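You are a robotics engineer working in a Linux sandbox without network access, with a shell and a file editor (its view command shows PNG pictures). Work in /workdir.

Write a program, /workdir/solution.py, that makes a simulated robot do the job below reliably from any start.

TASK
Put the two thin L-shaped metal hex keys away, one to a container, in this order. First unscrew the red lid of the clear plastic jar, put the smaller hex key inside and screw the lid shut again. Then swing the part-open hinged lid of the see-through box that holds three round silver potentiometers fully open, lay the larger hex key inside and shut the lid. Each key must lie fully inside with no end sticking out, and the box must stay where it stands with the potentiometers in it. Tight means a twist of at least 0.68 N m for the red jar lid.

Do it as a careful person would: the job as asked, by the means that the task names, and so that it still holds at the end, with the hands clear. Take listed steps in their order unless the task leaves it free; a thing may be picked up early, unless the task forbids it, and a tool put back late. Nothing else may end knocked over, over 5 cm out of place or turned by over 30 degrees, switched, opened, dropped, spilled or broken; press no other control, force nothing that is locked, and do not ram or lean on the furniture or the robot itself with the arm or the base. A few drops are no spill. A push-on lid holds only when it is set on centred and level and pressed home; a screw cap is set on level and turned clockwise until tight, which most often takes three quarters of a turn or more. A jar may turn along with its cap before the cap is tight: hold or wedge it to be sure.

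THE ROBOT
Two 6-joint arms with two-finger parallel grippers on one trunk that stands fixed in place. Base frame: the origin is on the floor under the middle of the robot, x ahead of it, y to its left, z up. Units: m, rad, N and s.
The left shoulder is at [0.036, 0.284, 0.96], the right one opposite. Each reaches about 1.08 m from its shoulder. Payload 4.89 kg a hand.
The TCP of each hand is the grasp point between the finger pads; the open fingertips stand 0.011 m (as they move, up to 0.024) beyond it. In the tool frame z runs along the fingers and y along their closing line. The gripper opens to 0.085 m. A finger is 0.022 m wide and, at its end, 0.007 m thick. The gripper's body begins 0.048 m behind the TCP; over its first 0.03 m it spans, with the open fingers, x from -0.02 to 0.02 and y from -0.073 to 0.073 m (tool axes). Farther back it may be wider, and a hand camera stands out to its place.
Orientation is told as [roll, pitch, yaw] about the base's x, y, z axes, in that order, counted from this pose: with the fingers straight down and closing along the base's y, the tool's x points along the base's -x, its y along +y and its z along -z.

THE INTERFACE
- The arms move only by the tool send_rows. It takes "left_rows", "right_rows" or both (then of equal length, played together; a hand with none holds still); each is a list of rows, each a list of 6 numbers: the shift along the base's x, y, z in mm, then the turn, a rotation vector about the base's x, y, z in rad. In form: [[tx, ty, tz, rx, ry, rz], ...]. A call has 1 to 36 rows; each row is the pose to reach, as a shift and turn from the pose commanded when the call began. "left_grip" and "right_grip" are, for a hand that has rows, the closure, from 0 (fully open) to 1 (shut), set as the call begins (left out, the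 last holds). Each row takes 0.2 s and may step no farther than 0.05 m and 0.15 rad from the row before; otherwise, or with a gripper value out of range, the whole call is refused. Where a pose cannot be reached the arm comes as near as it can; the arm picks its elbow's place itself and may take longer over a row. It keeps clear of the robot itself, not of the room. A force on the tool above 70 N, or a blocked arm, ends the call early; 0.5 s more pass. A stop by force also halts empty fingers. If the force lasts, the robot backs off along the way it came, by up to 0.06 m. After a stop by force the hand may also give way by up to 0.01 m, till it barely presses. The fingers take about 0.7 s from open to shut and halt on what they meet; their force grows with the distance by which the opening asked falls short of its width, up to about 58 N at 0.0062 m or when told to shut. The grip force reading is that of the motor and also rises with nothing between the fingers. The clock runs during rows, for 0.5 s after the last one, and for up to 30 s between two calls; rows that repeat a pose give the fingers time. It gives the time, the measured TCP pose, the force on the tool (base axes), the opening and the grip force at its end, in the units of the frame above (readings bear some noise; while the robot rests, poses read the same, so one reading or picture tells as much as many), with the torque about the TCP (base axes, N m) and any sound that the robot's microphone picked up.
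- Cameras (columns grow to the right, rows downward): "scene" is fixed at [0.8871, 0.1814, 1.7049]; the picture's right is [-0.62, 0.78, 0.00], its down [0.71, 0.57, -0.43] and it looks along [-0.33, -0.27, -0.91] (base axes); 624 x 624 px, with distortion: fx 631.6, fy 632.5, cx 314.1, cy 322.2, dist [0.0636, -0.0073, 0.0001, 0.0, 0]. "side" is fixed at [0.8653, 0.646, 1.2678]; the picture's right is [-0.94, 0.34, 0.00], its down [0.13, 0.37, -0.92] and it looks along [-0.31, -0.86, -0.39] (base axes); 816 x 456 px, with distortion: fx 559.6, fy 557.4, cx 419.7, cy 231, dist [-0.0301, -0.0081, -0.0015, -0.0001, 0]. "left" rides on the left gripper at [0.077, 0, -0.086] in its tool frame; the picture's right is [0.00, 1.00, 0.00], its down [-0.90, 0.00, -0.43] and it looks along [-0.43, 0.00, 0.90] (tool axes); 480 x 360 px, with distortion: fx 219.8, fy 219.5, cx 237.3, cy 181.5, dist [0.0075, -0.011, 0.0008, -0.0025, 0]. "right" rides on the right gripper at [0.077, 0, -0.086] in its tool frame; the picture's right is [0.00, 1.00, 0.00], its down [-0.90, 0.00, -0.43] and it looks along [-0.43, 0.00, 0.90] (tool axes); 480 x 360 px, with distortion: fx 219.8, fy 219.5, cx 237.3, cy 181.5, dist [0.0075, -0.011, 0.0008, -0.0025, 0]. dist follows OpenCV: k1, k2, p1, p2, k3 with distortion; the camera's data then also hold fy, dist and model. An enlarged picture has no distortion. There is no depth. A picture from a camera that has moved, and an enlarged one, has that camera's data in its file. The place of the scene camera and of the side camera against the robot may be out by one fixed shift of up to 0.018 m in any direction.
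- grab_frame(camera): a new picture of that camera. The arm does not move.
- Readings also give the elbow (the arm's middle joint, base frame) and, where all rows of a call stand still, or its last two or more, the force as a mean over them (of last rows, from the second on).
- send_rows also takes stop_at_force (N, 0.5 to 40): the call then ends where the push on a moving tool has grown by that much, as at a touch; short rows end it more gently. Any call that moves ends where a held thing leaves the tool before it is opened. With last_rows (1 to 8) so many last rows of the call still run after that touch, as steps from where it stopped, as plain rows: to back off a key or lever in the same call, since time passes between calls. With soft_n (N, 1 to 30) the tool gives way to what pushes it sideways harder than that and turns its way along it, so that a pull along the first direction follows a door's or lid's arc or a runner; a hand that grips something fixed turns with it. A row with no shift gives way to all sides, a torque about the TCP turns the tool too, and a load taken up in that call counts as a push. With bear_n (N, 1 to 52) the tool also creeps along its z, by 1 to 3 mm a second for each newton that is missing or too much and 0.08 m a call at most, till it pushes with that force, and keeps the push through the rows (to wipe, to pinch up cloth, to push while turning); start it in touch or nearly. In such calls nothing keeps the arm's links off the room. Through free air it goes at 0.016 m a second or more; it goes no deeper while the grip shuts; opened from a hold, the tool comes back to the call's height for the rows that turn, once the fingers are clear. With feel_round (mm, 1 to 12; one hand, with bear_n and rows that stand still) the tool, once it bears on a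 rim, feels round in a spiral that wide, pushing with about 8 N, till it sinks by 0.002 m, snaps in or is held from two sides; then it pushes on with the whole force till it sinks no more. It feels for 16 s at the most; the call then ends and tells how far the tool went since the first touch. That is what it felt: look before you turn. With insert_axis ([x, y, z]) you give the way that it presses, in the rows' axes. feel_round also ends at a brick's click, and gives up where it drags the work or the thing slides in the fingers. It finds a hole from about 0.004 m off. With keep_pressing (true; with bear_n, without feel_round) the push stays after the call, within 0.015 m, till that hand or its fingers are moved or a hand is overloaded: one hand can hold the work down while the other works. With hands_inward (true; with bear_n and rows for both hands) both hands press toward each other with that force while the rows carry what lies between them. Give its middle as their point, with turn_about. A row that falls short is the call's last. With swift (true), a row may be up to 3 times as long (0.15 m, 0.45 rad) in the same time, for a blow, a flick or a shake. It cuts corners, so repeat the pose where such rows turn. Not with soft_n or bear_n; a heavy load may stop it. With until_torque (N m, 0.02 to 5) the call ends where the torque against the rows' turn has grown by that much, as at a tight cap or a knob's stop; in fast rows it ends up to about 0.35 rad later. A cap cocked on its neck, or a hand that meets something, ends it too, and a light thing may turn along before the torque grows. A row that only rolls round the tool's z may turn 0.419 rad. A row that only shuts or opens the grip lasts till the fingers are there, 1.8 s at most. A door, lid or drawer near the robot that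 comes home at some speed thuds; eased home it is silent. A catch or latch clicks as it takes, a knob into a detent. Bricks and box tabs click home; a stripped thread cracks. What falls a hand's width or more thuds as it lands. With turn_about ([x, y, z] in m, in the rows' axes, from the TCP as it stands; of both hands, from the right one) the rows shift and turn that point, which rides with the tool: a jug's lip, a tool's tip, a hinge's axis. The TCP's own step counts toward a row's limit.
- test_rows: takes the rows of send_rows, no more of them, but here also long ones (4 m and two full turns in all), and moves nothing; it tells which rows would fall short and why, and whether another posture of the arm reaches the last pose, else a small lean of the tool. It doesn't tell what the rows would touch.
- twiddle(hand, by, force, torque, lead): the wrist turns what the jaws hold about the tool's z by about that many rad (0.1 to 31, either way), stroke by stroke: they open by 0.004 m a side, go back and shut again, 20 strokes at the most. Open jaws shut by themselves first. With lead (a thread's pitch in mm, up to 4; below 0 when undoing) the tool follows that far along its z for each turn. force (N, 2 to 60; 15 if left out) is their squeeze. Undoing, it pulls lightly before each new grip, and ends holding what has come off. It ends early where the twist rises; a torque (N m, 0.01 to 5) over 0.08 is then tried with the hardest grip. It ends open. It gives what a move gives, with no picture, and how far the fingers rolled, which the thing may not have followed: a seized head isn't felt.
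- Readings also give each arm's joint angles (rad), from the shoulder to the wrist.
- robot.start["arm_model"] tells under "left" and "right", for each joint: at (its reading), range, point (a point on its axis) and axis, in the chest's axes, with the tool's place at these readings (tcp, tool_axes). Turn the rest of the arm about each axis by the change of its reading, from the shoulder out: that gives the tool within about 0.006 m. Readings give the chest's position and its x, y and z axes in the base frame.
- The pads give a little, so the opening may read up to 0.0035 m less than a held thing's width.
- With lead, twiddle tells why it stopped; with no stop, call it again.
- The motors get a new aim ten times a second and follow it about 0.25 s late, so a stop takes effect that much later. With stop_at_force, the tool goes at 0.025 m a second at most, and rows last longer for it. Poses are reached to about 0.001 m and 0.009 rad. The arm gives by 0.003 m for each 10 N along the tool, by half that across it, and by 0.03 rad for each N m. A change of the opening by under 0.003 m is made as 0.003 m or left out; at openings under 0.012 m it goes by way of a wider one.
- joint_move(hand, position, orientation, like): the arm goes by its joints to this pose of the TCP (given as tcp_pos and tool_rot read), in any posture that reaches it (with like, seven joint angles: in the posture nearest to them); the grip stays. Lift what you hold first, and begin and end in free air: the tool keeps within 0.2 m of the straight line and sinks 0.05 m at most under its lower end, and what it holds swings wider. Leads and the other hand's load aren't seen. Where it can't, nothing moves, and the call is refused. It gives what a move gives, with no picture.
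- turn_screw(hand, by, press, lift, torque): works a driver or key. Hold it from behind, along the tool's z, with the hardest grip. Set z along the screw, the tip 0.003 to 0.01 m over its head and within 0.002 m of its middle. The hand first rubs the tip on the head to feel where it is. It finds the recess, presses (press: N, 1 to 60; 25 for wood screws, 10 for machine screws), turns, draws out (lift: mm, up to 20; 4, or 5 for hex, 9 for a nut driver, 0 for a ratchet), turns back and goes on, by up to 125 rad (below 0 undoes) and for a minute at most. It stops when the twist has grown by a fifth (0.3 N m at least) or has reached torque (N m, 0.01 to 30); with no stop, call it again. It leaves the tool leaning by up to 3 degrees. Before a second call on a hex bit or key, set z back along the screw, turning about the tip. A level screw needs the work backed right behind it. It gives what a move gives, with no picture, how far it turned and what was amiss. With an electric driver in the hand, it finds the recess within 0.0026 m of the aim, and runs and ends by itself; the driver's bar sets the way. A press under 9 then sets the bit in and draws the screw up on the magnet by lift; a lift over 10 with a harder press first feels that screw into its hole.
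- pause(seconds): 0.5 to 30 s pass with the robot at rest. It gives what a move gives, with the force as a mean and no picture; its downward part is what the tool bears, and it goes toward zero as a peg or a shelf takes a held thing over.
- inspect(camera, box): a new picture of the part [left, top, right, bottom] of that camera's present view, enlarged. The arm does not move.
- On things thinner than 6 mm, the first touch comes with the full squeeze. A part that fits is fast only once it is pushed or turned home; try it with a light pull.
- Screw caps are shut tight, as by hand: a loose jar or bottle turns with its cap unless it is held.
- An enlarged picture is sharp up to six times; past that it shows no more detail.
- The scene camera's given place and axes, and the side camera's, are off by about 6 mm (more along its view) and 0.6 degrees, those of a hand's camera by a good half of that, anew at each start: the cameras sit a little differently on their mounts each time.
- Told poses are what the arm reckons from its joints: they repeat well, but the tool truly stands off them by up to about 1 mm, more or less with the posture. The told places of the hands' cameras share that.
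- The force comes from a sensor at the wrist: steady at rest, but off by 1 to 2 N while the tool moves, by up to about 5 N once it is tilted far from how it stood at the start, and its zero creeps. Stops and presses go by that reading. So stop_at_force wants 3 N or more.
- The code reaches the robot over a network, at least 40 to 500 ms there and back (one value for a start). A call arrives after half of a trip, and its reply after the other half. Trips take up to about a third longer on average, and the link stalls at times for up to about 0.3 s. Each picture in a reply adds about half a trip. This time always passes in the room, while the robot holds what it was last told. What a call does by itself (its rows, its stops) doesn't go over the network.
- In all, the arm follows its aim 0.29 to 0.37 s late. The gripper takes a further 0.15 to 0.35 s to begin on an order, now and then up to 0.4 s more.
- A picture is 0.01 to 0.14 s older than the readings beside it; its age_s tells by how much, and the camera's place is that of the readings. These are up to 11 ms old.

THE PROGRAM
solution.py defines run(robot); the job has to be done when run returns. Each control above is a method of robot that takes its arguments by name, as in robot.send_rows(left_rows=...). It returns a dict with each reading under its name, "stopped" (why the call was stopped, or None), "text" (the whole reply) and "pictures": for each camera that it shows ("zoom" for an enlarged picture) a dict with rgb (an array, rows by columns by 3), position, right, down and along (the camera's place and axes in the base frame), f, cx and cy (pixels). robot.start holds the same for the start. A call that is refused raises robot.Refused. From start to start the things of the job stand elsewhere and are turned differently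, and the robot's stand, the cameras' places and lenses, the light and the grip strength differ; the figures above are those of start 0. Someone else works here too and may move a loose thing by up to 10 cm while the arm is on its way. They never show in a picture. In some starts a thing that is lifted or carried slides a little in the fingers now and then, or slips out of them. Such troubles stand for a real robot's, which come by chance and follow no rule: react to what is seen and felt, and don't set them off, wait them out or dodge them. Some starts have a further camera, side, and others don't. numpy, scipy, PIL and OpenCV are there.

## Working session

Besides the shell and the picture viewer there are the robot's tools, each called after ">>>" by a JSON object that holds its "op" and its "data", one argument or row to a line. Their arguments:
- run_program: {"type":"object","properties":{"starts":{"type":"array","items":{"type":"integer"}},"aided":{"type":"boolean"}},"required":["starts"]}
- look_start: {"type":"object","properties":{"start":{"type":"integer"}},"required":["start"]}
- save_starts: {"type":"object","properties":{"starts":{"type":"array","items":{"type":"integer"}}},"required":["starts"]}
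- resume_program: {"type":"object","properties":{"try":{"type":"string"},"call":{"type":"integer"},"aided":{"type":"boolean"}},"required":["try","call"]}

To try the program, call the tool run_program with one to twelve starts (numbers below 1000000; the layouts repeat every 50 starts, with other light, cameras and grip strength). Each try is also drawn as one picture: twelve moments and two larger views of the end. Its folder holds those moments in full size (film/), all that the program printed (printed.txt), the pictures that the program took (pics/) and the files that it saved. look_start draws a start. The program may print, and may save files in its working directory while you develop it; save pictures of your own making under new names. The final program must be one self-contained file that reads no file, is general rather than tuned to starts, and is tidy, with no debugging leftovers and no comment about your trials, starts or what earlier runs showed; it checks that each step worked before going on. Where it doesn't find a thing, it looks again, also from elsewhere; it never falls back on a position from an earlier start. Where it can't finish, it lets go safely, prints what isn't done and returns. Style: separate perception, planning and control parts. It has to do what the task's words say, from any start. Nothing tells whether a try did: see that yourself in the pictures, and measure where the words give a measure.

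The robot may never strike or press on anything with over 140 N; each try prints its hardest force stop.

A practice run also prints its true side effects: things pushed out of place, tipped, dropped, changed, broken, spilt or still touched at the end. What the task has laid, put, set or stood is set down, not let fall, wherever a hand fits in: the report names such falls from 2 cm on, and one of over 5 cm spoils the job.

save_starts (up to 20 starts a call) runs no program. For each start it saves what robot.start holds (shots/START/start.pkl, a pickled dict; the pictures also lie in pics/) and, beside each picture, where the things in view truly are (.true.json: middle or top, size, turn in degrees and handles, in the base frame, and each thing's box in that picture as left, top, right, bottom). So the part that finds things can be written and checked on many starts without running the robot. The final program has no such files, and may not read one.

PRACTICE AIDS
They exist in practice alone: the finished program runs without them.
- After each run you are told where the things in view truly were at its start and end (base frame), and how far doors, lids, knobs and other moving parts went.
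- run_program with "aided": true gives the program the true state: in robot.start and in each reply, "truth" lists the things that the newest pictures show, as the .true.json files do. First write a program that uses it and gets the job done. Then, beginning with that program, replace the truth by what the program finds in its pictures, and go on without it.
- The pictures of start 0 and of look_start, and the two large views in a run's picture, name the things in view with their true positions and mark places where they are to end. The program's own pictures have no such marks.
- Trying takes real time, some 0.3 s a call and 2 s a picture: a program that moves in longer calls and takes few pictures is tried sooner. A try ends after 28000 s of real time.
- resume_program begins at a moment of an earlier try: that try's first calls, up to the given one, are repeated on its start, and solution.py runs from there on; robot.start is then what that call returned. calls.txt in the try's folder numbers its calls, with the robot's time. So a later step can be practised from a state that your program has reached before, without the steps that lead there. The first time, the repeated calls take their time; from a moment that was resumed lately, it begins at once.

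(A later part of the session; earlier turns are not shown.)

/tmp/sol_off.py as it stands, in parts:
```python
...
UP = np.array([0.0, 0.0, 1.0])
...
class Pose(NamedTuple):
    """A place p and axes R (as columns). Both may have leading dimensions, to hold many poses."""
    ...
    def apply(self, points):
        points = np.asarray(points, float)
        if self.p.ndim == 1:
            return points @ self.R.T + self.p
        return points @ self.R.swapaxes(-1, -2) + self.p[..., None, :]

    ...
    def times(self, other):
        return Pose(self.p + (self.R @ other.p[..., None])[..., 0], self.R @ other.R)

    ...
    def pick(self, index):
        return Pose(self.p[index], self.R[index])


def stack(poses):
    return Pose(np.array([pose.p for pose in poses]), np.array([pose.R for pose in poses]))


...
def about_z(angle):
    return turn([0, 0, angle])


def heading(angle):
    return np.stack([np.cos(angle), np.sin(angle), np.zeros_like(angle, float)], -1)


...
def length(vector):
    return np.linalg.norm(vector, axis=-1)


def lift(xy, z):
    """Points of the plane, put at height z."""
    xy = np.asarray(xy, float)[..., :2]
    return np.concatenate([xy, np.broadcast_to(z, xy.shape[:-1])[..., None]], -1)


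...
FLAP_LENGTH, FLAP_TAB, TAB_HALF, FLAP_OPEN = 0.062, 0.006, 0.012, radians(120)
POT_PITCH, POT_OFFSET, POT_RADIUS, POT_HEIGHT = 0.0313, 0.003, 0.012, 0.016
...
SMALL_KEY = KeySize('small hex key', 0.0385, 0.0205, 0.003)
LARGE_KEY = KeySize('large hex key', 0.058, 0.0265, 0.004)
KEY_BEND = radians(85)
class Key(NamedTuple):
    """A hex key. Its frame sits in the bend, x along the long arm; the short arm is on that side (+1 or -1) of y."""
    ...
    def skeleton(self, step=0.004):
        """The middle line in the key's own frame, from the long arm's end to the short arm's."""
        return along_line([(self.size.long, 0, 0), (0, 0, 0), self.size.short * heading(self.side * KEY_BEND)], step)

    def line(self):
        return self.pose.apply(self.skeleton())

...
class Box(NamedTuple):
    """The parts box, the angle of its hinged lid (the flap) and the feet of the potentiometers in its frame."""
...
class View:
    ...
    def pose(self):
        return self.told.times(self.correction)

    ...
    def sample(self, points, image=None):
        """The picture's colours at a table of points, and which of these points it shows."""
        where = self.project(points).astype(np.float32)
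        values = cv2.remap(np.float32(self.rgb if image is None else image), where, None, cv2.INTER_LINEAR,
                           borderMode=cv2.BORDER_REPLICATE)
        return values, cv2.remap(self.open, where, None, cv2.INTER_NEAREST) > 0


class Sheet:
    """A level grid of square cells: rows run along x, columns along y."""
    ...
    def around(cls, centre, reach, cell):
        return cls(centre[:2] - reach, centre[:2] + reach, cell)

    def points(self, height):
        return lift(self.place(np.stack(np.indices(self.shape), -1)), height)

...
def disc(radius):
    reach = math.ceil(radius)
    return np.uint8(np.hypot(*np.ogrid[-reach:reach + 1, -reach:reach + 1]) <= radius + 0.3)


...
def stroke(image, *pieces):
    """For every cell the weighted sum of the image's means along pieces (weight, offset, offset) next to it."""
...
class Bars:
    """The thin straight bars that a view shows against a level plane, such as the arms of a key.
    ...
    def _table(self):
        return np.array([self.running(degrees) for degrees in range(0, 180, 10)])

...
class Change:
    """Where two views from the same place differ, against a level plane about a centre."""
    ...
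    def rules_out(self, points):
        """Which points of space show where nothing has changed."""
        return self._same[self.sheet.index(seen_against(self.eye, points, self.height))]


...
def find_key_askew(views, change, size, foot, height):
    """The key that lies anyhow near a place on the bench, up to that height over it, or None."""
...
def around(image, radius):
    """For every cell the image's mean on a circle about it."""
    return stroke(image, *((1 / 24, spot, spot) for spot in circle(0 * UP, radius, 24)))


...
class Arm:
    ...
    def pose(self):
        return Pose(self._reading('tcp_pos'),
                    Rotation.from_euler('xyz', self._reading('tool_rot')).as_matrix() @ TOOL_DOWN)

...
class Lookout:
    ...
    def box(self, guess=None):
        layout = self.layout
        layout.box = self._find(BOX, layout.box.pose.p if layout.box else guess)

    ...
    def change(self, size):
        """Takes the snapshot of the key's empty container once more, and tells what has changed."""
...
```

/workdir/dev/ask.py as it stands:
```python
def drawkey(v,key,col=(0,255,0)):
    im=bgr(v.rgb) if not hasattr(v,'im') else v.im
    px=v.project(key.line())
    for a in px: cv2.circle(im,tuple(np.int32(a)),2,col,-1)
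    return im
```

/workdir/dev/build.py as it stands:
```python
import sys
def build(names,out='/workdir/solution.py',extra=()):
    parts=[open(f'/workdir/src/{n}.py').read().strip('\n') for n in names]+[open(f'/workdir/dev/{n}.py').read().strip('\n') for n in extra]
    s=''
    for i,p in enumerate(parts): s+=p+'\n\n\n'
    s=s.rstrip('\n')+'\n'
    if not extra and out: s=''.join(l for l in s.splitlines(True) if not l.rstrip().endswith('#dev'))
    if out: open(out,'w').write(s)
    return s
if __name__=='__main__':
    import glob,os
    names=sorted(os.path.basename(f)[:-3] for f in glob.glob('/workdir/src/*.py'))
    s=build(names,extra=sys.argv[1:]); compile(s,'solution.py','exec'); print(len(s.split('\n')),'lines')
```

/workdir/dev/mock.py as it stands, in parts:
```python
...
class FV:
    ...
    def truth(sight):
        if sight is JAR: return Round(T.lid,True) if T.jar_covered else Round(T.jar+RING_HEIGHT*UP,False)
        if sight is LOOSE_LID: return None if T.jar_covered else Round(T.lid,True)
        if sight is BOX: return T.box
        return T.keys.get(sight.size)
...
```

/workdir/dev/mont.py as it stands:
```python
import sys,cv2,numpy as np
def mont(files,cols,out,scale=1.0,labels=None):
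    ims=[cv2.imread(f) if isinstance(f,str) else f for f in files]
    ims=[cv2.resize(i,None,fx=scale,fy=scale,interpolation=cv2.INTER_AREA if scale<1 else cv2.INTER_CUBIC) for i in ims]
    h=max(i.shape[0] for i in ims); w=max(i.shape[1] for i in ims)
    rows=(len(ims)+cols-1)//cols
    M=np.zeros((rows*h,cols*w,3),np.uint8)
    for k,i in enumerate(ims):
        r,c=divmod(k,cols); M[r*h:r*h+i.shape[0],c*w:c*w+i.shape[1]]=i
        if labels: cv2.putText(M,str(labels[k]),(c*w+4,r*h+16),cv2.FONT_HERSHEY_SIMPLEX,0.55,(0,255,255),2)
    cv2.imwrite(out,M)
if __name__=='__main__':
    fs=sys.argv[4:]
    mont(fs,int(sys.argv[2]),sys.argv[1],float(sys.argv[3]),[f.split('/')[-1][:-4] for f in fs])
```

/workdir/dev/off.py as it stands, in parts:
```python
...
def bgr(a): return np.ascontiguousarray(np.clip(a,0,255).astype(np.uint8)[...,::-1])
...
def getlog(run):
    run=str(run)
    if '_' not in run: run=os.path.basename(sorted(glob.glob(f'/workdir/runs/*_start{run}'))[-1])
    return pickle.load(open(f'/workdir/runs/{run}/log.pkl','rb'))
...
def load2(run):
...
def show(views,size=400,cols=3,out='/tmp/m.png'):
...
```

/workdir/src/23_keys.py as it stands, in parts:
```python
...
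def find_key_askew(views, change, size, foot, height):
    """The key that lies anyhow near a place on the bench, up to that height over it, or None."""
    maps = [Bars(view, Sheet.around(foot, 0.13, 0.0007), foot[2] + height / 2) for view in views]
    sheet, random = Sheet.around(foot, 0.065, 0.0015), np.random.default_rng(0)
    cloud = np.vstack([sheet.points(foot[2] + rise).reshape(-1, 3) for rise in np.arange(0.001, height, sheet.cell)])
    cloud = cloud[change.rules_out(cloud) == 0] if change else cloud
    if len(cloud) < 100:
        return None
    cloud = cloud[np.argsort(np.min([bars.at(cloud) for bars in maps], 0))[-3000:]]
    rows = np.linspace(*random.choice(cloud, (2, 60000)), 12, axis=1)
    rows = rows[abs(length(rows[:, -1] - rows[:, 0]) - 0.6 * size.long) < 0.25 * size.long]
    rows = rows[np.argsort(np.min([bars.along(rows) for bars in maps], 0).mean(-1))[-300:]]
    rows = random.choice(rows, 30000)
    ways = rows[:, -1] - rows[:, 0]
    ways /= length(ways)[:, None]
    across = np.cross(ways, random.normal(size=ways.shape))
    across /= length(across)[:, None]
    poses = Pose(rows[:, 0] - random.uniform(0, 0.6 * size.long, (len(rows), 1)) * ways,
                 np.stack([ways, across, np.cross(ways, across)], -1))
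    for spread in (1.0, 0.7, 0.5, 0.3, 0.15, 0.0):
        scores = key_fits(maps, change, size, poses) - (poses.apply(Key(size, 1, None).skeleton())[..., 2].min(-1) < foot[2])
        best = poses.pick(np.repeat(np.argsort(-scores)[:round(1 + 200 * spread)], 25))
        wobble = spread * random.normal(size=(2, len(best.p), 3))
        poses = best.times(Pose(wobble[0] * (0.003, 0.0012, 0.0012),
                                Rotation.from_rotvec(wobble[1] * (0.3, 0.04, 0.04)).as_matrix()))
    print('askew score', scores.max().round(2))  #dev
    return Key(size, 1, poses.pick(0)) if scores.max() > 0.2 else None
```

>>> {"op": "run_program", "data": {
  "starts": [0,6,12,13],
  "aided": true
}}

```text
start 0: the program ran to its end; ended at 851 s after 386 calls; force stops 0; side effects: none; picture: runs/024_start0/film.png
truly, at the start (base frame, m): plastic jar middle [0.82, -0.17, 0.903], turned -90.0 degrees; small hex key middle [0.792, -0.084, 0.862], turned 159.0 degrees; clear box lid middle [0.831, 0.03, 0.922], turned to 49.7 degrees (shut 0.0, open 120.0); large hex key middle [0.741, 0.186, 0.862], turned -84.0 degrees; clear parts box middle [0.82, 0.03, 0.878], turned -90.0 degrees; red jar lid middle [0.82, -0.17, 0.94], turned -90.0 degrees; tape hook middle [0.743, 0.352, 0.872], slid to -0.0 (shut 0.0, open 0.045); small tape measure middle [0.765, 0.384, 0.873], turned -90.0 degrees; vice jaw middle [0.621, 0.42, 0.812], slid to -0.0 (shut 0.0, open 0.1); potentiometer shaft middle [0.823, 0.062, 0.887], turned to -0.0 degrees (shut 0.0, open 300.0); volume potentiometer middle [0.82, 0.062, 0.873], turned -90.0 degrees; potentiometer shaft middle [0.823, 0.031, 0.887], turned to 0.0 degrees (shut 0.0, open 300.0); potentiometer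 shaft middle [0.823, 0.0, 0.887], turned to -0.0 degrees (shut 0.0, open 300.0)
truly, at the end (base frame, m): plastic jar middle [0.82, -0.17, 0.903], turned -90.0 degrees; small hex key middle [0.826, 0.079, 0.884], turned 38.0 degrees; clear box lid middle [0.868, 0.029, 0.925], turned to 120.0 degrees (shut 0.0, open 120.0); large hex key middle [0.698, -0.022, 0.869], turned 28.0 degrees; clear parts box middle [0.821, 0.029, 0.878], turned -90.0 degrees; potentiometer shaft middle [0.824, -0.001, 0.887], turned to 0.0 degrees (shut 0.0, open 300.0); potentiometer shaft middle [0.824, 0.03, 0.887], turned to 0.0 degrees (shut 0.0, open 300.0); volume potentiometer middle [0.821, -0.002, 0.873], turned -74.0 degrees; volume potentiometer middle [0.821, 0.03, 0.873], turned -82.0 degrees; potentiometer shaft middle [0.824, 0.061, 0.887], turned to 0.0 degrees (shut 0.0, open 300.0); red jar lid middle [0.82, -0.17, 0.94], turned -90.0 degrees; volume potentiometer middle [0.821, 0.061, 0.873], turned -90.0 degrees; router switch middle [0.986, -0.08, 0.989], turned to -12.0 degrees (shut -12.0, open 12.0); tester switch middle [0.939, 0.096, 0.88], turned to -12.0 degrees (shut -12.0, open 12.0); router motor middle [1.025, -0.08, 0.961], slid to -0.0 (shut 0.0, open 0.022); router battery middle [1.025, -0.08, 1.05], turned -90.0 degrees
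truly, parts that move: clear box lid turns from 0 (shut) to 120 (open) degrees: 49.7 at the start, 49.7 to 120 on the way, 120 at the end; tape hook slides from 0 (shut) to 45 (open) mm: -0 at the start, -0 to -0 on the way, -0 at the end; vice jaw slides from 0 (shut) to 100 (open) mm: -0 at the start, -0 to -0 on the way, -0 at the end; potentiometer shaft turns from 0 (shut) to 300 (open) degrees: -0 at the start, -0 to -0 on the way, 0 at the end; potentiometer shaft turns from 0 (shut) to 300 (open) degrees: 0 at the start, 0 to 0 on the way, 0 at the end; potentiometer shaft turns from 0 (shut) to 300 (open) degrees: -0 at the start, -0 to -0 on the way, 0 at the end; long clamp head slides from -40 (shut) to 39 (open) mm: 0 at the start, 0 to 0 on the way, 0 at the end; long clamp jaw slides from -3 (shut) to 8 (open) mm: -0.5 at the start, -0.5 to -0.5 on the way, -0.5 at the end

start 6: the program ran to its end; ended at 383 s after 181 calls; force stops 0; side effects: none; picture: runs/024_start6/film.png
truly, at the start (base frame, m): plastic jar middle [0.77, -0.17, 0.903], turned -90.0 degrees; small hex key middle [0.857, -0.126, 0.862], turned 22.0 degrees; clear box lid middle [0.781, 0.03, 0.922], turned to 49.7 degrees (shut 0.0, open 120.0); large hex key middle [0.715, 0.134, 0.862], turned -18.0 degrees; clear parts box middle [0.77, 0.03, 0.878], turned -90.0 degrees; red jar lid middle [0.77, -0.17, 0.94], turned -90.0 degrees
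truly, at the end (base frame, m): plastic jar middle [0.77, -0.17, 0.903], turned -90.0 degrees; small hex key middle [0.736, 0.053, 0.868], turned 92.0 degrees; clear box lid middle [0.818, 0.03, 0.925], turned to 120.0 degrees (shut 0.0, open 120.0); large hex key middle [0.745, 0.025, 0.898], turned -160.0 degrees; clear parts box middle [0.77, 0.03, 0.878], turned -90.0 degrees; potentiometer shaft middle [0.773, 0.0, 0.887], turned to 0.0 degrees (shut 0.0, open 300.0); potentiometer shaft middle [0.773, 0.031, 0.887], turned to 0.0 degrees (shut 0.0, open 300.0); volume potentiometer middle [0.77, -0.001, 0.873], turned -74.0 degrees; potentiometer shaft middle [0.773, 0.062, 0.887], turned to 0.0 degrees (shut 0.0, open 300.0); volume potentiometer middle [0.77, 0.03, 0.873], turned -82.0 degrees; router switch middle [0.936, -0.08, 0.989], turned to -12.0 degrees (shut -12.0, open 12.0); red jar lid middle [0.77, -0.17, 0.94], turned -90.0 degrees; volume potentiometer middle [0.77, 0.062, 0.873], turned -90.0 degrees; router battery middle [0.975, -0.08, 1.05], turned -90.0 degrees; router motor middle [0.975, -0.08, 0.961], slid to -0.0 (shut 0.0, open 0.022); tester switch middle [0.889, 0.096, 0.88], turned to -12.0 degrees (shut -12.0, open 12.0)
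truly, parts that move: clear box lid turns from 0 (shut) to 120 (open) degrees: 49.7 at the start, 49.7 to 120 on the way, 120 at the end; long clamp jaw slides from -3 (shut) to 8 (open) mm: -0.5 at the start, -0.5 to -0.5 on the way, -0.5 at the end; vice jaw slides from 0 (shut) to 100 (open) mm: -0 at the start, -0 to -0 on the way, -0 at the end; tape hook slides from 0 (shut) to 45 (open) mm: -0 at the start, -0 to -0 on the way, -0 at the end; potentiometer shaft turns from 0 (shut) to 300 (open) degrees: -0 at the start, -0 to -0 on the way, 0 at the end; potentiometer shaft turns from 0 (shut) to 300 (open) degrees: 0 at the start, 0 to 0 on the way, 0 at the end; potentiometer shaft turns from 0 (shut) to 300 (open) degrees: -0 at the start, -0 to -0 on the way, 0 at the end; tester switch turns from -12 (shut) to 12 (open) degrees: -12 at the start, -12 to -12 on the way, -12 at the end

start 12: the program ran to its end; ended at 799 s after 350 calls; force stops 0; side effects: none; picture: runs/024_start12/film.png
truly, at the start (base frame, m): plastic jar middle [0.77, -0.17, 0.903], turned -90.0 degrees; small hex key middle [0.741, -0.304, 0.862], turned 79.0 degrees; clear box lid middle [0.781, 0.03, 0.922], turned to 49.7 degrees (shut 0.0, open 120.0); large hex key middle [0.796, 0.235, 0.862], turned -27.0 degrees; clear parts box middle [0.77, 0.03, 0.878], turned -90.0 degrees; tape hook middle [0.693, 0.353, 0.872], slid to -0.0 (shut 0.0, open 0.045); small tape measure middle [0.715, 0.384, 0.873], turned -90.0 degrees; red jar lid middle [0.77, -0.17, 0.94], turned -90.0 degrees; volume potentiometer middle [0.77, 0.062, 0.873], turned -90.0 degrees; volume potentiometer middle [0.77, 0.031, 0.873], turned -82.0 degrees; vice jaw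 middle [0.571, 0.42, 0.812], slid to -0.0 (shut 0.0, open 0.1); volume potentiometer middle [0.77, -0.001, 0.873], turned -74.0 degrees
truly, at the end (base frame, m): plastic jar middle [0.77, -0.17, 0.903], turned -90.0 degrees; small hex key middle [0.758, 0.025, 0.874], turned 68.0 degrees; clear box lid middle [0.818, 0.03, 0.925], turned to 120.0 degrees (shut 0.0, open 120.0); large hex key middle [0.735, 0.081, 0.886], turned 71.0 degrees; clear parts box middle [0.77, 0.03, 0.878], turned -90.0 degrees; potentiometer shaft middle [0.773, 0.062, 0.887], turned to 0.0 degrees (shut 0.0, open 300.0); potentiometer shaft middle [0.773, 0.031, 0.887], turned to 0.0 degrees (shut 0.0, open 300.0); potentiometer shaft middle [0.773, 0.0, 0.887], turned to 0.0 degrees (shut 0.0, open 300.0); volume potentiometer middle [0.77, 0.062, 0.873], turned -90.0 degrees; volume potentiometer middle [0.77, 0.031, 0.873], turned -82.0 degrees; volume potentiometer middle [0.77, -0.001, 0.873], turned -74.0 degrees; tester switch middle [0.889, 0.096, 0.88], turned to -12.0 degrees (shut -12.0, open 12.0); router switch middle [0.936, -0.08, 0.989], turned to -12.0 degrees (shut -12.0, open 12.0); cream spare pickup middle [0.945, 0.055, 0.87], turned 2.0 degrees; white spare pickup middle [0.945, 0.015, 0.87], turned -3.0 degrees; router battery middle [0.975, -0.08, 1.05], turned -90.0 degrees
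truly, parts that move: clear box lid turns from 0 (shut) to 120 (open) degrees: 49.7 at the start, 49.7 to 120 on the way, 120 at the end; tape hook slides from 0 (shut) to 45 (open) mm: -0 at the start, -0 to -0 on the way, -0 at the end; vice jaw slides from 0 (shut) to 100 (open) mm: -0 at the start, -0 to -0 on the way, -0 at the end; long clamp handle turns from -540 (shut) to 1440 (open) degrees: -100 at the start, -100 to -100 on the way, -100 at the end; long clamp head slides from -40 (shut) to 39 (open) mm: 0 at the start, 0 to 0 on the way, 0 at the end; long clamp jaw slides from -3 (shut) to 8 (open) mm: -0.5 at the start, -0.5 to -0.5 on the way, -0.5 at the end; tester switch turns from -12 (shut) to 12 (open) degrees: -12 at the start, -12 to -12 on the way, -12 at the end; router switch turns from -12 (shut) to 12 (open) degrees: -12 at the start, -12 to -12 on the way, -12 at the end

start 13: the program ran to its end; ended at 789 s after 375 calls; force stops 0; side effects: none; picture: runs/024_start13/film.png
truly, at the start (base frame, m): plastic jar middle [0.87, -0.17, 0.903], turned -90.0 degrees; small hex key middle [0.792, -0.047, 0.862], turned -81.0 degrees; clear box lid middle [0.881, 0.03, 0.922], turned to 49.7 degrees (shut 0.0, open 120.0); large hex key middle [0.775, 0.211, 0.862], turned -22.0 degrees; clear parts box middle [0.87, 0.03, 0.878], turned -90.0 degrees
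truly, at the end (base frame, m): plastic jar middle [0.87, -0.17, 0.903], turned -90.0 degrees; small hex key middle [0.83, 0.083, 0.862], turned 118.0 degrees; clear box lid middle [0.921, 0.029, 0.925], turned to 120.0 degrees (shut 0.0, open 120.0); large hex key middle [0.85, 0.007, 0.885], turned 47.0 degrees; clear parts box middle [0.873, 0.03, 0.878], turned -92.0 degrees; potentiometer shaft middle [0.875, 0.062, 0.887], turned to 0.0 degrees (shut 0.0, open 300.0); potentiometer shaft middle [0.876, 0.031, 0.887], turned to 0.0 degrees (shut 0.0, open 300.0); volume potentiometer middle [0.872, 0.062, 0.873], turned -91.0 degrees; potentiometer shaft middle [0.875, 0.0, 0.887], turned to 0.0 degrees (shut 0.0, open 300.0); volume potentiometer middle [0.873, 0.031, 0.873], turned -83.0 degrees; volume potentiometer middle [0.872, -0.001, 0.873], turned -76.0 degrees; tester switch middle [0.989, 0.096, 0.88], turned to -12.0 degrees (shut -12.0, open 12.0); coil tester middle [1.04, 0.14, 0.881], turned -90.0 degrees; cream spare pickup middle [1.045, 0.055, 0.87], turned 2.0 degrees; white spare pickup middle [1.045, 0.015, 0.87], turned -3.0 degrees; router switch middle [1.036, -0.08, 0.989], turned to -12.0 degrees (shut -12.0, open 12.0)
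truly, parts that move: clear box lid turns from 0 (shut) to 120 (open) degrees: 49.7 at the start, 49.7 to 120 on the way, 120 at the end; long clamp handle turns from -540 (shut) to 1440 (open) degrees: -100 at the start, -100 to -100 on the way, -100 at the end; long clamp head slides from -40 (shut) to 39 (open) mm: 0 at the start, 0 to 0 on the way, 0 at the end; long clamp jaw slides from -3 (shut) to 8 (open) mm: -0.5 at the start, -0.5 to -0.5 on the way, -0.5 at the end; vice jaw slides from 0 (shut) to 100 (open) mm: -0 at the start, -0 to -0 on the way, -0 at the end; potentiometer shaft turns from 0 (shut) to 300 (open) degrees: -0 at the start, -0 to -0 on the way, 0 at the end; potentiometer shaft turns from 0 (shut) to 300 (open) degrees: 0 at the start, 0 to 0 on the way, 0 at the end; potentiometer shaft turns from 0 (shut) to 300 (open) degrees: -0 at the start, -0 to -0 on the way, 0 at the end
```

```bash
cd /workdir && for s in 0 6 12 13; do echo "== $s"; grep -v -E 'Done|flap|hover' runs/024_start$s/out.txt | cut -c1-130 | sed 's/ hex key//' | awk '{printf "%s | ", $0} END {print ""}' | sed 's/| \(#[0-9]* DROP\)/\n\1/g' | sed -E 's/DROP (\w+) [^|]*/DROP \1 /; s/askew (large|small) \[[^]]*\] 0.0[0-9]*/ask/g; s/askew score/sc/g'; done
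```

```text
== 0
#75 DROP large | #102 sc 0.28 | #102 ask [ 0.771 -0.02   0.901] | #110 trouble the left hand did not get hold of the large | #142 sc 0.29 | #142 ask [ 0.789 -0.021  0.895] | #176 sc 0.5 | #176 ask [ 0.693 -0.026  0.874] | #212 trouble the left hand did not get hold of the large | #237 trouble the left hand did not get hold of the large 
#264 DROP small | #279 sc 0.23 | #279 ask [0.828 0.084 0.901] | #295 sc 0.33 | #295 ask [0.821 0.071 0.892] | #304 trouble the left hand did not get hold of the small | #325 sc 0.36 | #325 ask [0.824 0.07  0.886] | #346 sc 0.34 | #346 ask [0.825 0.07  0.884] | #346 trouble no hand gets at the small | #365 sc 0.36 | #365 ask [0.826 0.07  0.885] | #386 sc 0.34 | #386 ask [0.821 0.063 0.884] | #386 trouble no hand gets at the small | 
== 6
#71 DROP large 
#96 DROP large 
#121 DROP large | #137 sc 0.18 | #137 ask None | #140 changed 225 | #140 IN {'name': 'large', 'centre': [0.745, 0.025, 0.898], 'size': [0.053, 0.054, 0.004], 'yaw': -160.0, 'tilt': 180, 'foo 
#162 DROP small | #178 sc 0.19 | #178 ask None | #181 changed 225 | #181 IN {'name': 'small', 'centre': [0.736, 0.053, 0.868], 'size': [0.035, 0.04, 0.004], 'yaw': 92.0, 'tilt': 90, 'foot_to | 
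== 12
#72 DROP large 
#97 DROP large | #118 sc 0.18 | #118 ask None | #139 trouble the large has been moved | #151 sc 0.14 | #151 ask None | #154 changed 1 | #169 sc 0.14 | #169 ask None | #201 trouble the large is not to be seen | #213 sc 0.14 | #213 ask None | #216 changed 1 | #231 sc 0.14 | #231 ask None | #262 trouble the large is not to be seen 
#281 DROP small | #303 sc 0.26 | #303 ask [0.766 0.007 0.893] | #326 sc 0.25 | #326 ask [0.765 0.006 0.887] | #326 trouble no hand gets at the small | #347 sc 0.18 | #347 ask None | #350 changed 241 | #350 IN {'name': 'small', 'centre': [0.758, 0.025, 0.874], 'size': [0.035, 0.04, 0.004], 'yaw': 68.0, 'tilt': 144, 'foot_t | 
== 13
#68 trouble the left hand did not get to [0.831 0.086 0.931]: stopped in row 15 (left hand): the held thing left the tool; the com | #89 trouble the left hand did not get to [0.844 0.031 0.931]: stopped in row 19 (left hand): the held thing left the tool; the com 
#109 DROP large 
#134 DROP large | #151 sc 0.39 | #151 ask [ 0.837 -0.009  0.887] | #177 sc 0.19 | #177 ask None | #208 trouble the large has been moved | #230 trouble the left hand did not get hold of the large | #255 trouble the left hand did not get hold of the large 
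#276 DROP small 
#300 DROP small | #312 sc 0.3 | #312 ask [0.866 0.077 0.888] | #328 sc 0.36 | #328 ask [0.866 0.077 0.888] 
#358 DROP small | #365 trouble no hand gets at the small | #370 trouble no hand gets at the small | #375 trouble no hand gets at the small | 
```

```bash
cd /workdir && cat > dev/asktest.py <<'E'
exec(open('/workdir/dev/off.py').read()); exec(open('/workdir/dev/ask.py').read())
import re,ast,builtins
def cases(runs=[f'024_start{s}' for s in (0,6,12,13)]):
    for run in runs:
        V,L=load2(run); txt=open(f'/workdir/runs/{run}/out.txt').read(); seen=set(); log,_=getlog(run)
        m=re.search(r'DROP \w+ hex key (\[.*?\]) (\S+)',txt)
        L.box=Box(Pose(np.array(ast.literal_eval(m[1])),about_z(float(m[2]))),FLAP_OPEN,np.array([[0.003,y,0] for y in(-POT_PITCH,0,POT_PITCH)])); L.jar=lift(log[-1]['truth']['plastic jar']['centre'],L.ground.height)
        for m in re.finditer(r'#(\d+) askew (\w+) hex key (\[.*?\]) (\S+)',txt):
            size=LARGE_KEY if m[2]=='large' else SMALL_KEY; n=int(m[1])
            cs=sorted(c for c in V if isinstance(c,int) and c<=n)
            vs=[V[c] for c in cs[-4:] if '_look_askew' in V[c].tag and 'change' not in V[c].tag]
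            t=vs[-1].truth[size.name]; sig=(size.name,tuple(t['centre']))
            if sig in seen: continue
            seen.add(sig)
            a=next(V[c] for c in cs[::-1] if 'change' in V[c].tag)
            b=next(V[c] for c in cs[::-1] if '/box/' in '/'+V[c].tag and length(V[c].tool.p-a.tool.p)<0.0015 and not (V[c].truth[size.name]['centre']==t['centre']) and V[c].truth[size.name]['tilt'] in(0,1,2,178,179,180) and V[c].truth[size.name]['centre'][2]<0.864)
            yield run[4:]+f'#{n}',size,np.array(ast.literal_eval(m[3])),float(m[4]),Change(b,a,L.box.pose.p+0.03*UP),vs,L,t,b,a
E
python - <<'E'
exec(open('/workdir/dev/asktest.py').read())
ims=[]; out=[]
print=lambda *a: out.append(a[-1])
for name,size,foot,h,ch,vs,L,t,b,a in cases():
    key=find_key_askew(vs,ch,size,foot,h)
    builtins.print(name,size.name[:5],out[-1],key and (1000*((key.line().min(0)+key.line().max(0))/2-t['centre'])).round(),t['centre'],t['tilt'])
    for v in vs[::2]: 
        im=drawkey(v,key) if key else bgr(v.rgb); im=im[60:-60,60:-60].copy(); cv2.putText(im,name,(5,20),0,0.7,(255,0,0),2); ims.append(im)
show(ims,270,6)
E
```

```text
start0#102 large 0.28 [-10.   3.  15.] [0.787, -0.024, 0.89] 94
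start0#176 large 0.49 [-3.  1.  4.] [0.692, -0.028, 0.869] 90
start0#279 small 0.22 [13.  2. 17.] [0.819, 0.08, 0.884] 90
start0#325 small 0.35 [-2. -5. -5.] [0.826, 0.079, 0.884] 77
start6#137 large 0.18 None [0.745, 0.025, 0.898] 180
start6#178 small 0.2 None [0.736, 0.053, 0.868] 90
start12#118 large 0.18 None [0.735, 0.081, 0.886] 103
start12#303 small 0.24 [ 10. -13.  11.] [0.758, 0.025, 0.874] 144
start13#151 large 0.39 [ -8. -30.   5.] [0.843, 0.016, 0.89] 108
start13#312 small 0.3 [ 5. -4.  2.] [0.862, 0.08, 0.884] 97
```

View /tmp/m.png

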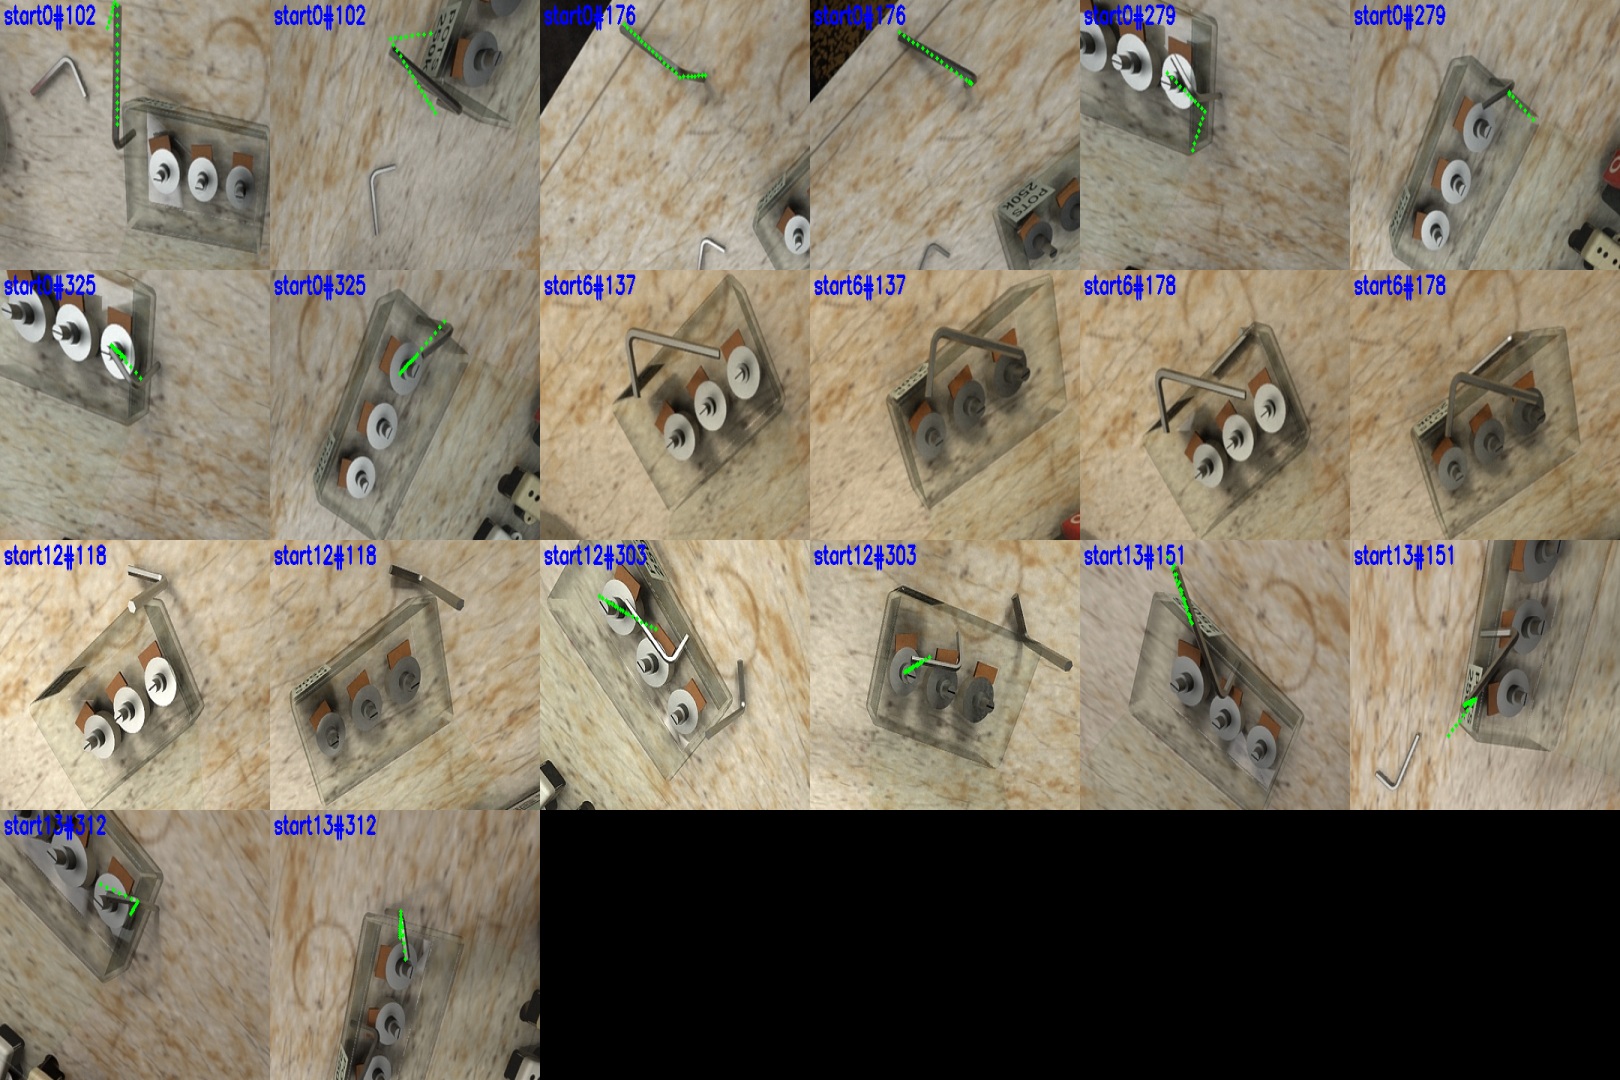

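```bash
cd /workdir && cat > /tmp/e1.py <<'E'
exec(open('/workdir/dev/asktest.py').read())
C=list(cases())
class Edges:
    def __init__(s,view,sheet,height,widths=(0.003,0.004,0.005,0.006)):
        s.eye,s.sheet,s.height=view.pose.p,sheet,height
        colours,shown=view.sample(sheet.points(height))
        logs=cv2.GaussianBlur(np.log(colours+20),(0,0),0.0003/sheet.cell)
        slopes=np.stack(np.gradient(logs,axis=(0,1)),-1)*np.float32(0.001/sheet.cell)*cv2.erode(np.uint8(shown),disc(2))[...,None,None]
        T=[];E=[]
        for d in range(0,180,10):
            along,across=heading(radians(d)),heading(radians(d+90))
            e=stroke(np.float32(slopes@np.float32(across[:2])),(1,-0.002*along/sheet.cell,0.002*along/sheet.cell))
            o=stroke(np.float32(abs(slopes@np.float32(along[:2]))),(1,-0.002*along/sheet.cell,0.002*along/sheet.cell))
            e=abs(e).max(-1); o=o.max(-1)
            edge=np.clip((e-1.5*o)/(e+0.06),0,1)
            E.append(edge)
            edge=cv2.dilate(edge,disc(1))
            T.append(np.max([np.minimum(*(stroke(edge,(1,sg*w/2*across/sheet.cell,sg*w/2*across/sheet.cell)) for sg in(1,-1))) for w in widths],0))
        s._table=np.array(T); s.E=np.array(E)
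    at=Bars.at; along=Bars.along
if __name__=='__main__':
  ims=[]
  for name,size,foot,h,ch,vs,L,t,b,a in [C[i] for i in (0,2,4,6,8)]:
    v=vs[0]; sh=Sheet.around(foot,0.06,0.0004)
    t0=time.time(); e=Edges(v,sh,foot[2]+h/2); print(time.time()-t0)
    g=lambda x: cv2.cvtColor(np.uint8(np.clip(x,0,1)*255),8)
    ims+=[bgr(v.sample(sh.points(foot[2]+h/2))[0]),g(Bars(v,sh,foot[2]+h/2)._table.max(0)),g(e.E.max(0)),g(e._table.max(0)),g(1-ch.rules_out(sh.points(foot[2]+h/2)))]
  show(ims,280,5)
E
python /tmp/e1.py
```

```text
0.2668745517730713
0.2738168239593506
0.2703723907470703
0.26746106147766113
0.2663843631744385
```

View /tmp/m.png

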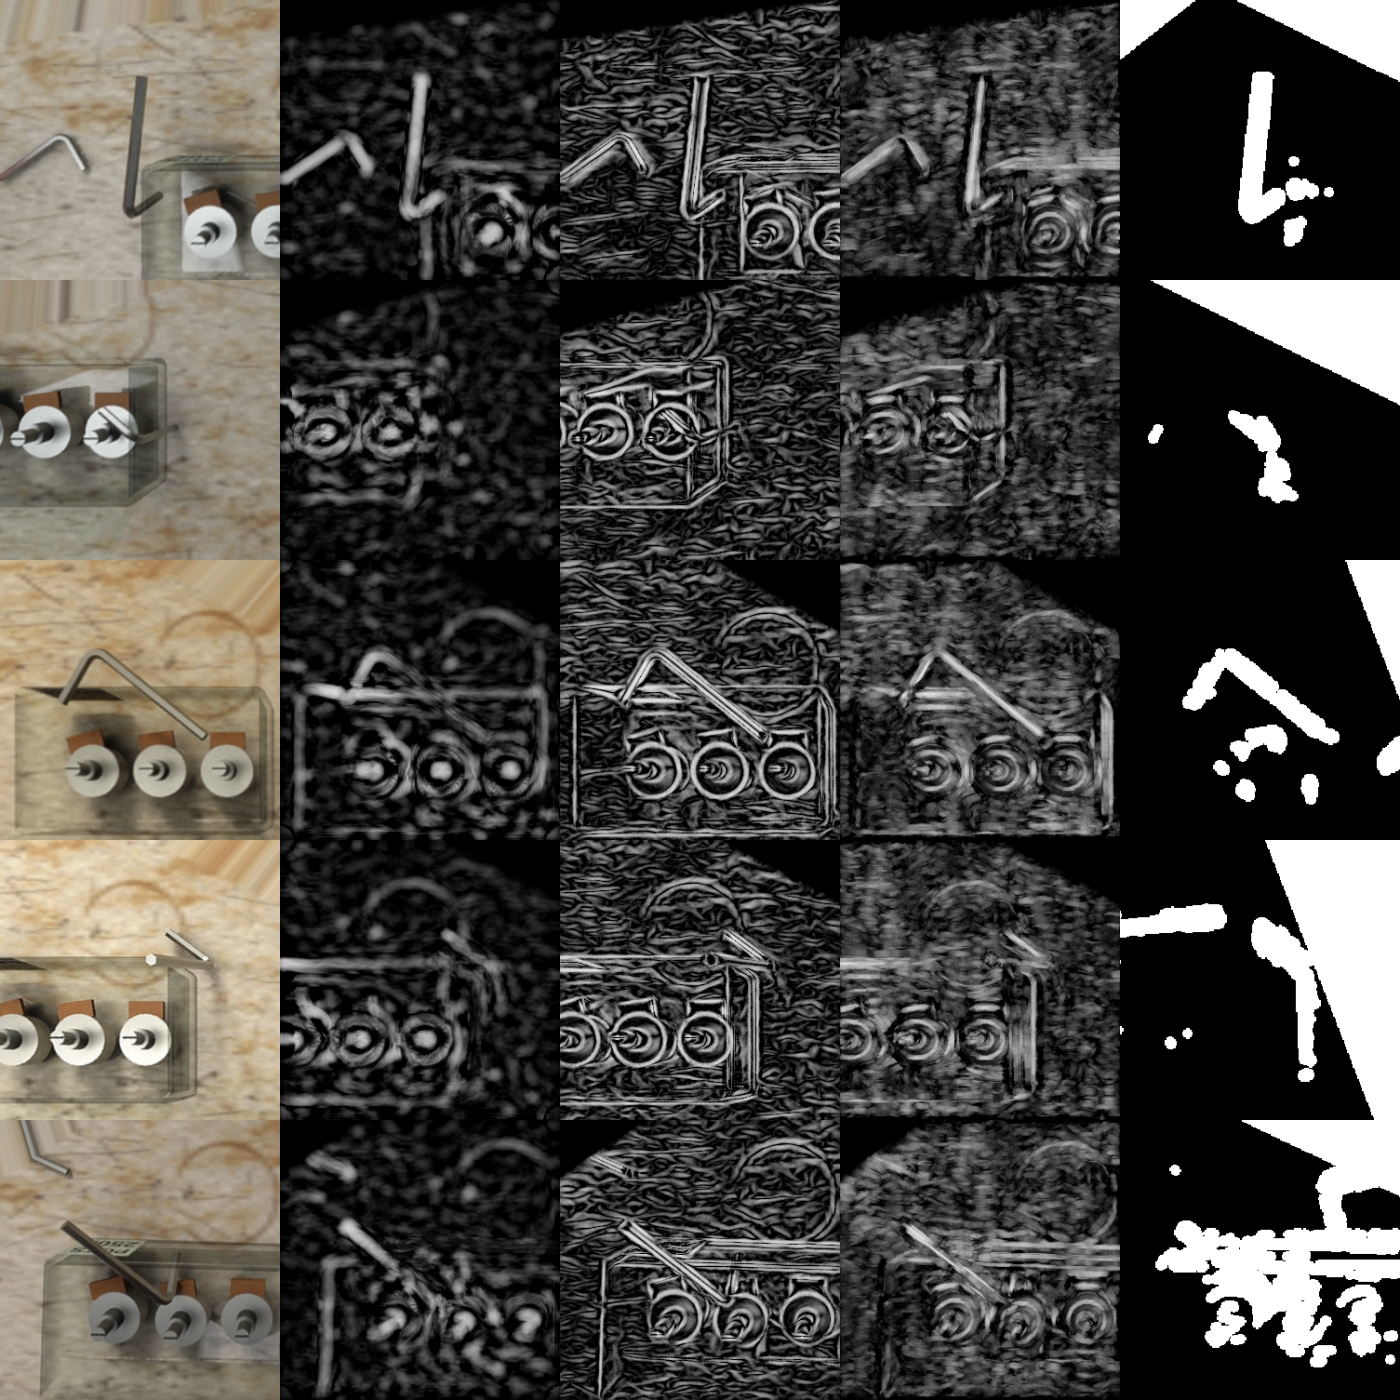

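```bash
cd /workdir && python - <<'E'
exec(open('/workdir/dev/asktest.py').read())
for c in list(cases())[:5]: print(c[7])
E
```

```text
{'name': 'large hex key', 'centre': [0.787, -0.024, 0.89], 'size': [0.053, 0.054, 0.004], 'yaw': -8.0, 'tilt': 94, 'foot_top_z': [0.853, 0.927]}
{'name': 'large hex key', 'centre': [0.692, -0.028, 0.869], 'size': [0.053, 0.054, 0.004], 'yaw': 34.0, 'tilt': 90, 'foot_top_z': [0.832, 0.906]}
{'name': 'small hex key', 'centre': [0.819, 0.08, 0.884], 'size': [0.035, 0.04, 0.004], 'yaw': 52.0, 'tilt': 90, 'foot_top_z': [0.858, 0.909]}
{'name': 'small hex key', 'centre': [0.826, 0.079, 0.884], 'size': [0.035, 0.04, 0.004], 'yaw': 38.0, 'tilt': 77, 'foot_top_z': [0.859, 0.91]}
{'name': 'large hex key', 'centre': [0.745, 0.025, 0.898], 'size': [0.053, 0.054, 0.004], 'yaw': -160.0, 'tilt': 180, 'foot_top_z': [0.896, 0.9]}
```

```bash
cd /workdir && cat > /tmp/e2.py <<'E'
__name__='x'
exec(open('/tmp/e1.py').read())
OFF={SMALL_KEY:(0.0145,0.0065,0),LARGE_KEY:(0.0227,0.008,0)}
def fits(maps,change,size,poses,P):
    def arm(way,reach,n):
        stations=np.r_[-0.009,-0.006,np.linspace(0.005,reach-0.001,n),reach+0.003,reach+0.006]
        points=poses.apply(np.outer(stations,way))
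        shown=np.array([m.along(points) for m in maps])
        if change: shown*=1-P['gate']*change.rules_out(points)
        sc=shown[...,2:-2].mean(-1)-P['end']*shown[...,[0,1,-2,-1]].mean(-1)
        return sc.mean(0)*(1-P['min'])+sc.min(0)*P['min']
    return 0.65*arm(heading(0.0),size.long,12)+0.35*arm(heading(KEY_BEND),size.short,6)
def find(maps,change,size,foot,height,P,seed=0):
    sheet,random=Sheet.around(foot,0.065,0.0012),np.random.default_rng(seed)
    cloud=np.vstack([sheet.points(foot[2]+rise).reshape(-1,3) for rise in np.arange(0.001,height,sheet.cell)])
    cloud=cloud[change.rules_out(cloud)==0] if change else cloud
    ev=np.array([m.at(cloud) for m in maps]); cloud=cloud[np.argsort(ev.mean(0)+ev.min(0))[-P['cloud']:]]
    rows=np.linspace(*random.choice(cloud,(2,150000)),12,axis=1)
    rows=rows[abs(length(rows[:,-1]-rows[:,0])-0.6*size.long)<0.25*size.long]
    ev=np.array([m.along(rows) for m in maps]).mean(-1)
    rows=rows[np.argsort(ev.mean(0)+ev.min(0))[-300:]]
    rows=random.choice(rows,30000)
    ways=rows[:,-1]-rows[:,0]; ways/=length(ways)[:,None]
    across=np.cross(ways,random.normal(size=ways.shape)); across/=length(across)[:,None]
    poses=Pose(rows[:,0]-random.uniform(0,0.6*size.long,(len(rows),1))*ways,np.stack([ways,across,np.cross(ways,across)],-1))
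    for spread in (1.0,1.0,0.7,0.7,0.5,0.3,0.15,0.0):
        scores=fits(maps,change,size,poses,P)-(poses.apply(Key(size,1,None).skeleton())[...,2].min(-1)<foot[2])
        best=poses.pick(np.repeat(np.argsort(-scores)[:round(1+300*spread)],25))
        wobble=spread*random.normal(size=(2,len(best.p),3))*random.random((len(best.p),1))
        poses=best.times(Pose(wobble[0]*(0.004,0.0015,0.0015),Rotation.from_rotvec(wobble[1]*(0.5,0.05,0.05)).as_matrix()))
    return scores.max(),Key(size,1,poses.pick(0))
M=[[Edges(v,Sheet.around(foot,0.1,0.0005),foot[2]+h/2) for v in vs+[a]] for name,size,foot,h,ch,vs,L,t,b,a in C]
for m in M:
    for e in m: del e.E
def trial(P,n=4,gate=True,draw=False):
    ims=[]; res=[]
    for (name,size,foot,h,ch,vs,L,t,b,a),maps in zip(C,M):
        sc,key=find(maps[:n],ch if gate else None,size,foot,h,P)
        res.append('%.2f/%.0f/%.0f'%(sc,1000*length(key.pose.apply(OFF[size])-t['centre']),abs(np.degrees(np.arccos(key.pose.R[2,2]))-t['tilt'])))
        for v in vs[::2]: ims.append(drawkey(v,key)[60:-60,60:-60].copy())
    print(P,n,gate,' '.join(res))
    if draw: show(ims,270,6)
P=dict(gate=0.7,end=0.3,min=0.3,cloud=4000)
trial(P,draw=True); trial(P,3); trial(P,4,False); trial(P,3,False); trial({**P,'min':0}); trial({**P,'end':0.6}); trial({**P,'cloud':12000})
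E
time python /tmp/e2.py
```

```text
{'gate': 0.7, 'end': 0.3, 'min': 0.3, 'cloud': 4000} 4 True 0.52/3/0 0.29/3/1 0.41/3/1 0.46/2/0 0.60/2/4 0.49/3/2 0.44/1/0 0.64/2/6 0.58/15/45 0.51/18/16
{'gate': 0.7, 'end': 0.3, 'min': 0.3, 'cloud': 4000} 3 True 0.51/3/1 0.54/3/9 0.47/3/13 0.46/3/1 0.63/2/4 0.54/3/1 0.52/2/1 0.63/2/2 0.58/11/45 0.50/18/16
{'gate': 0.7, 'end': 0.3, 'min': 0.3, 'cloud': 4000} 4 False 0.51/3/1 0.23/57/2 0.38/34/10 0.44/37/13 0.60/2/2 0.49/11/15 0.42/73/20 0.62/2/3 0.57/12/43 0.51/53/14
{'gate': 0.7, 'end': 0.3, 'min': 0.3, 'cloud': 4000} 3 False 0.50/3/1 0.54/3/9 0.51/11/22 0.46/45/0 0.63/2/3 0.51/3/0 0.52/2/0 0.62/2/1 0.59/11/45 0.51/52/17
{'gate': 0.7, 'end': 0.3, 'min': 0, 'cloud': 4000} 4 True 0.59/3/0 0.42/3/1 0.43/2/9 0.48/3/1 0.63/2/4 0.51/3/1 0.48/2/0 0.67/2/6 0.61/15/45 0.56/18/15
{'gate': 0.7, 'end': 0.6, 'min': 0.3, 'cloud': 4000} 4 True 0.52/3/0 0.29/3/3 0.38/2/2 0.44/3/1 0.61/2/3 0.47/4/4 0.41/1/0 0.63/2/5 0.57/15/44 0.51/18/16
{'gate': 0.7, 'end': 0.3, 'min': 0.3, 'cloud': 12000} 4 True 0.52/3/1 0.29/3/2 0.41/2/2 0.45/3/1 0.60/2/3 0.49/1/1 0.44/1/0 0.64/2/7 0.58/10/44 0.51/18/16
real	1m0.191s
user	0m58.074s
sys	0m1.712s
```

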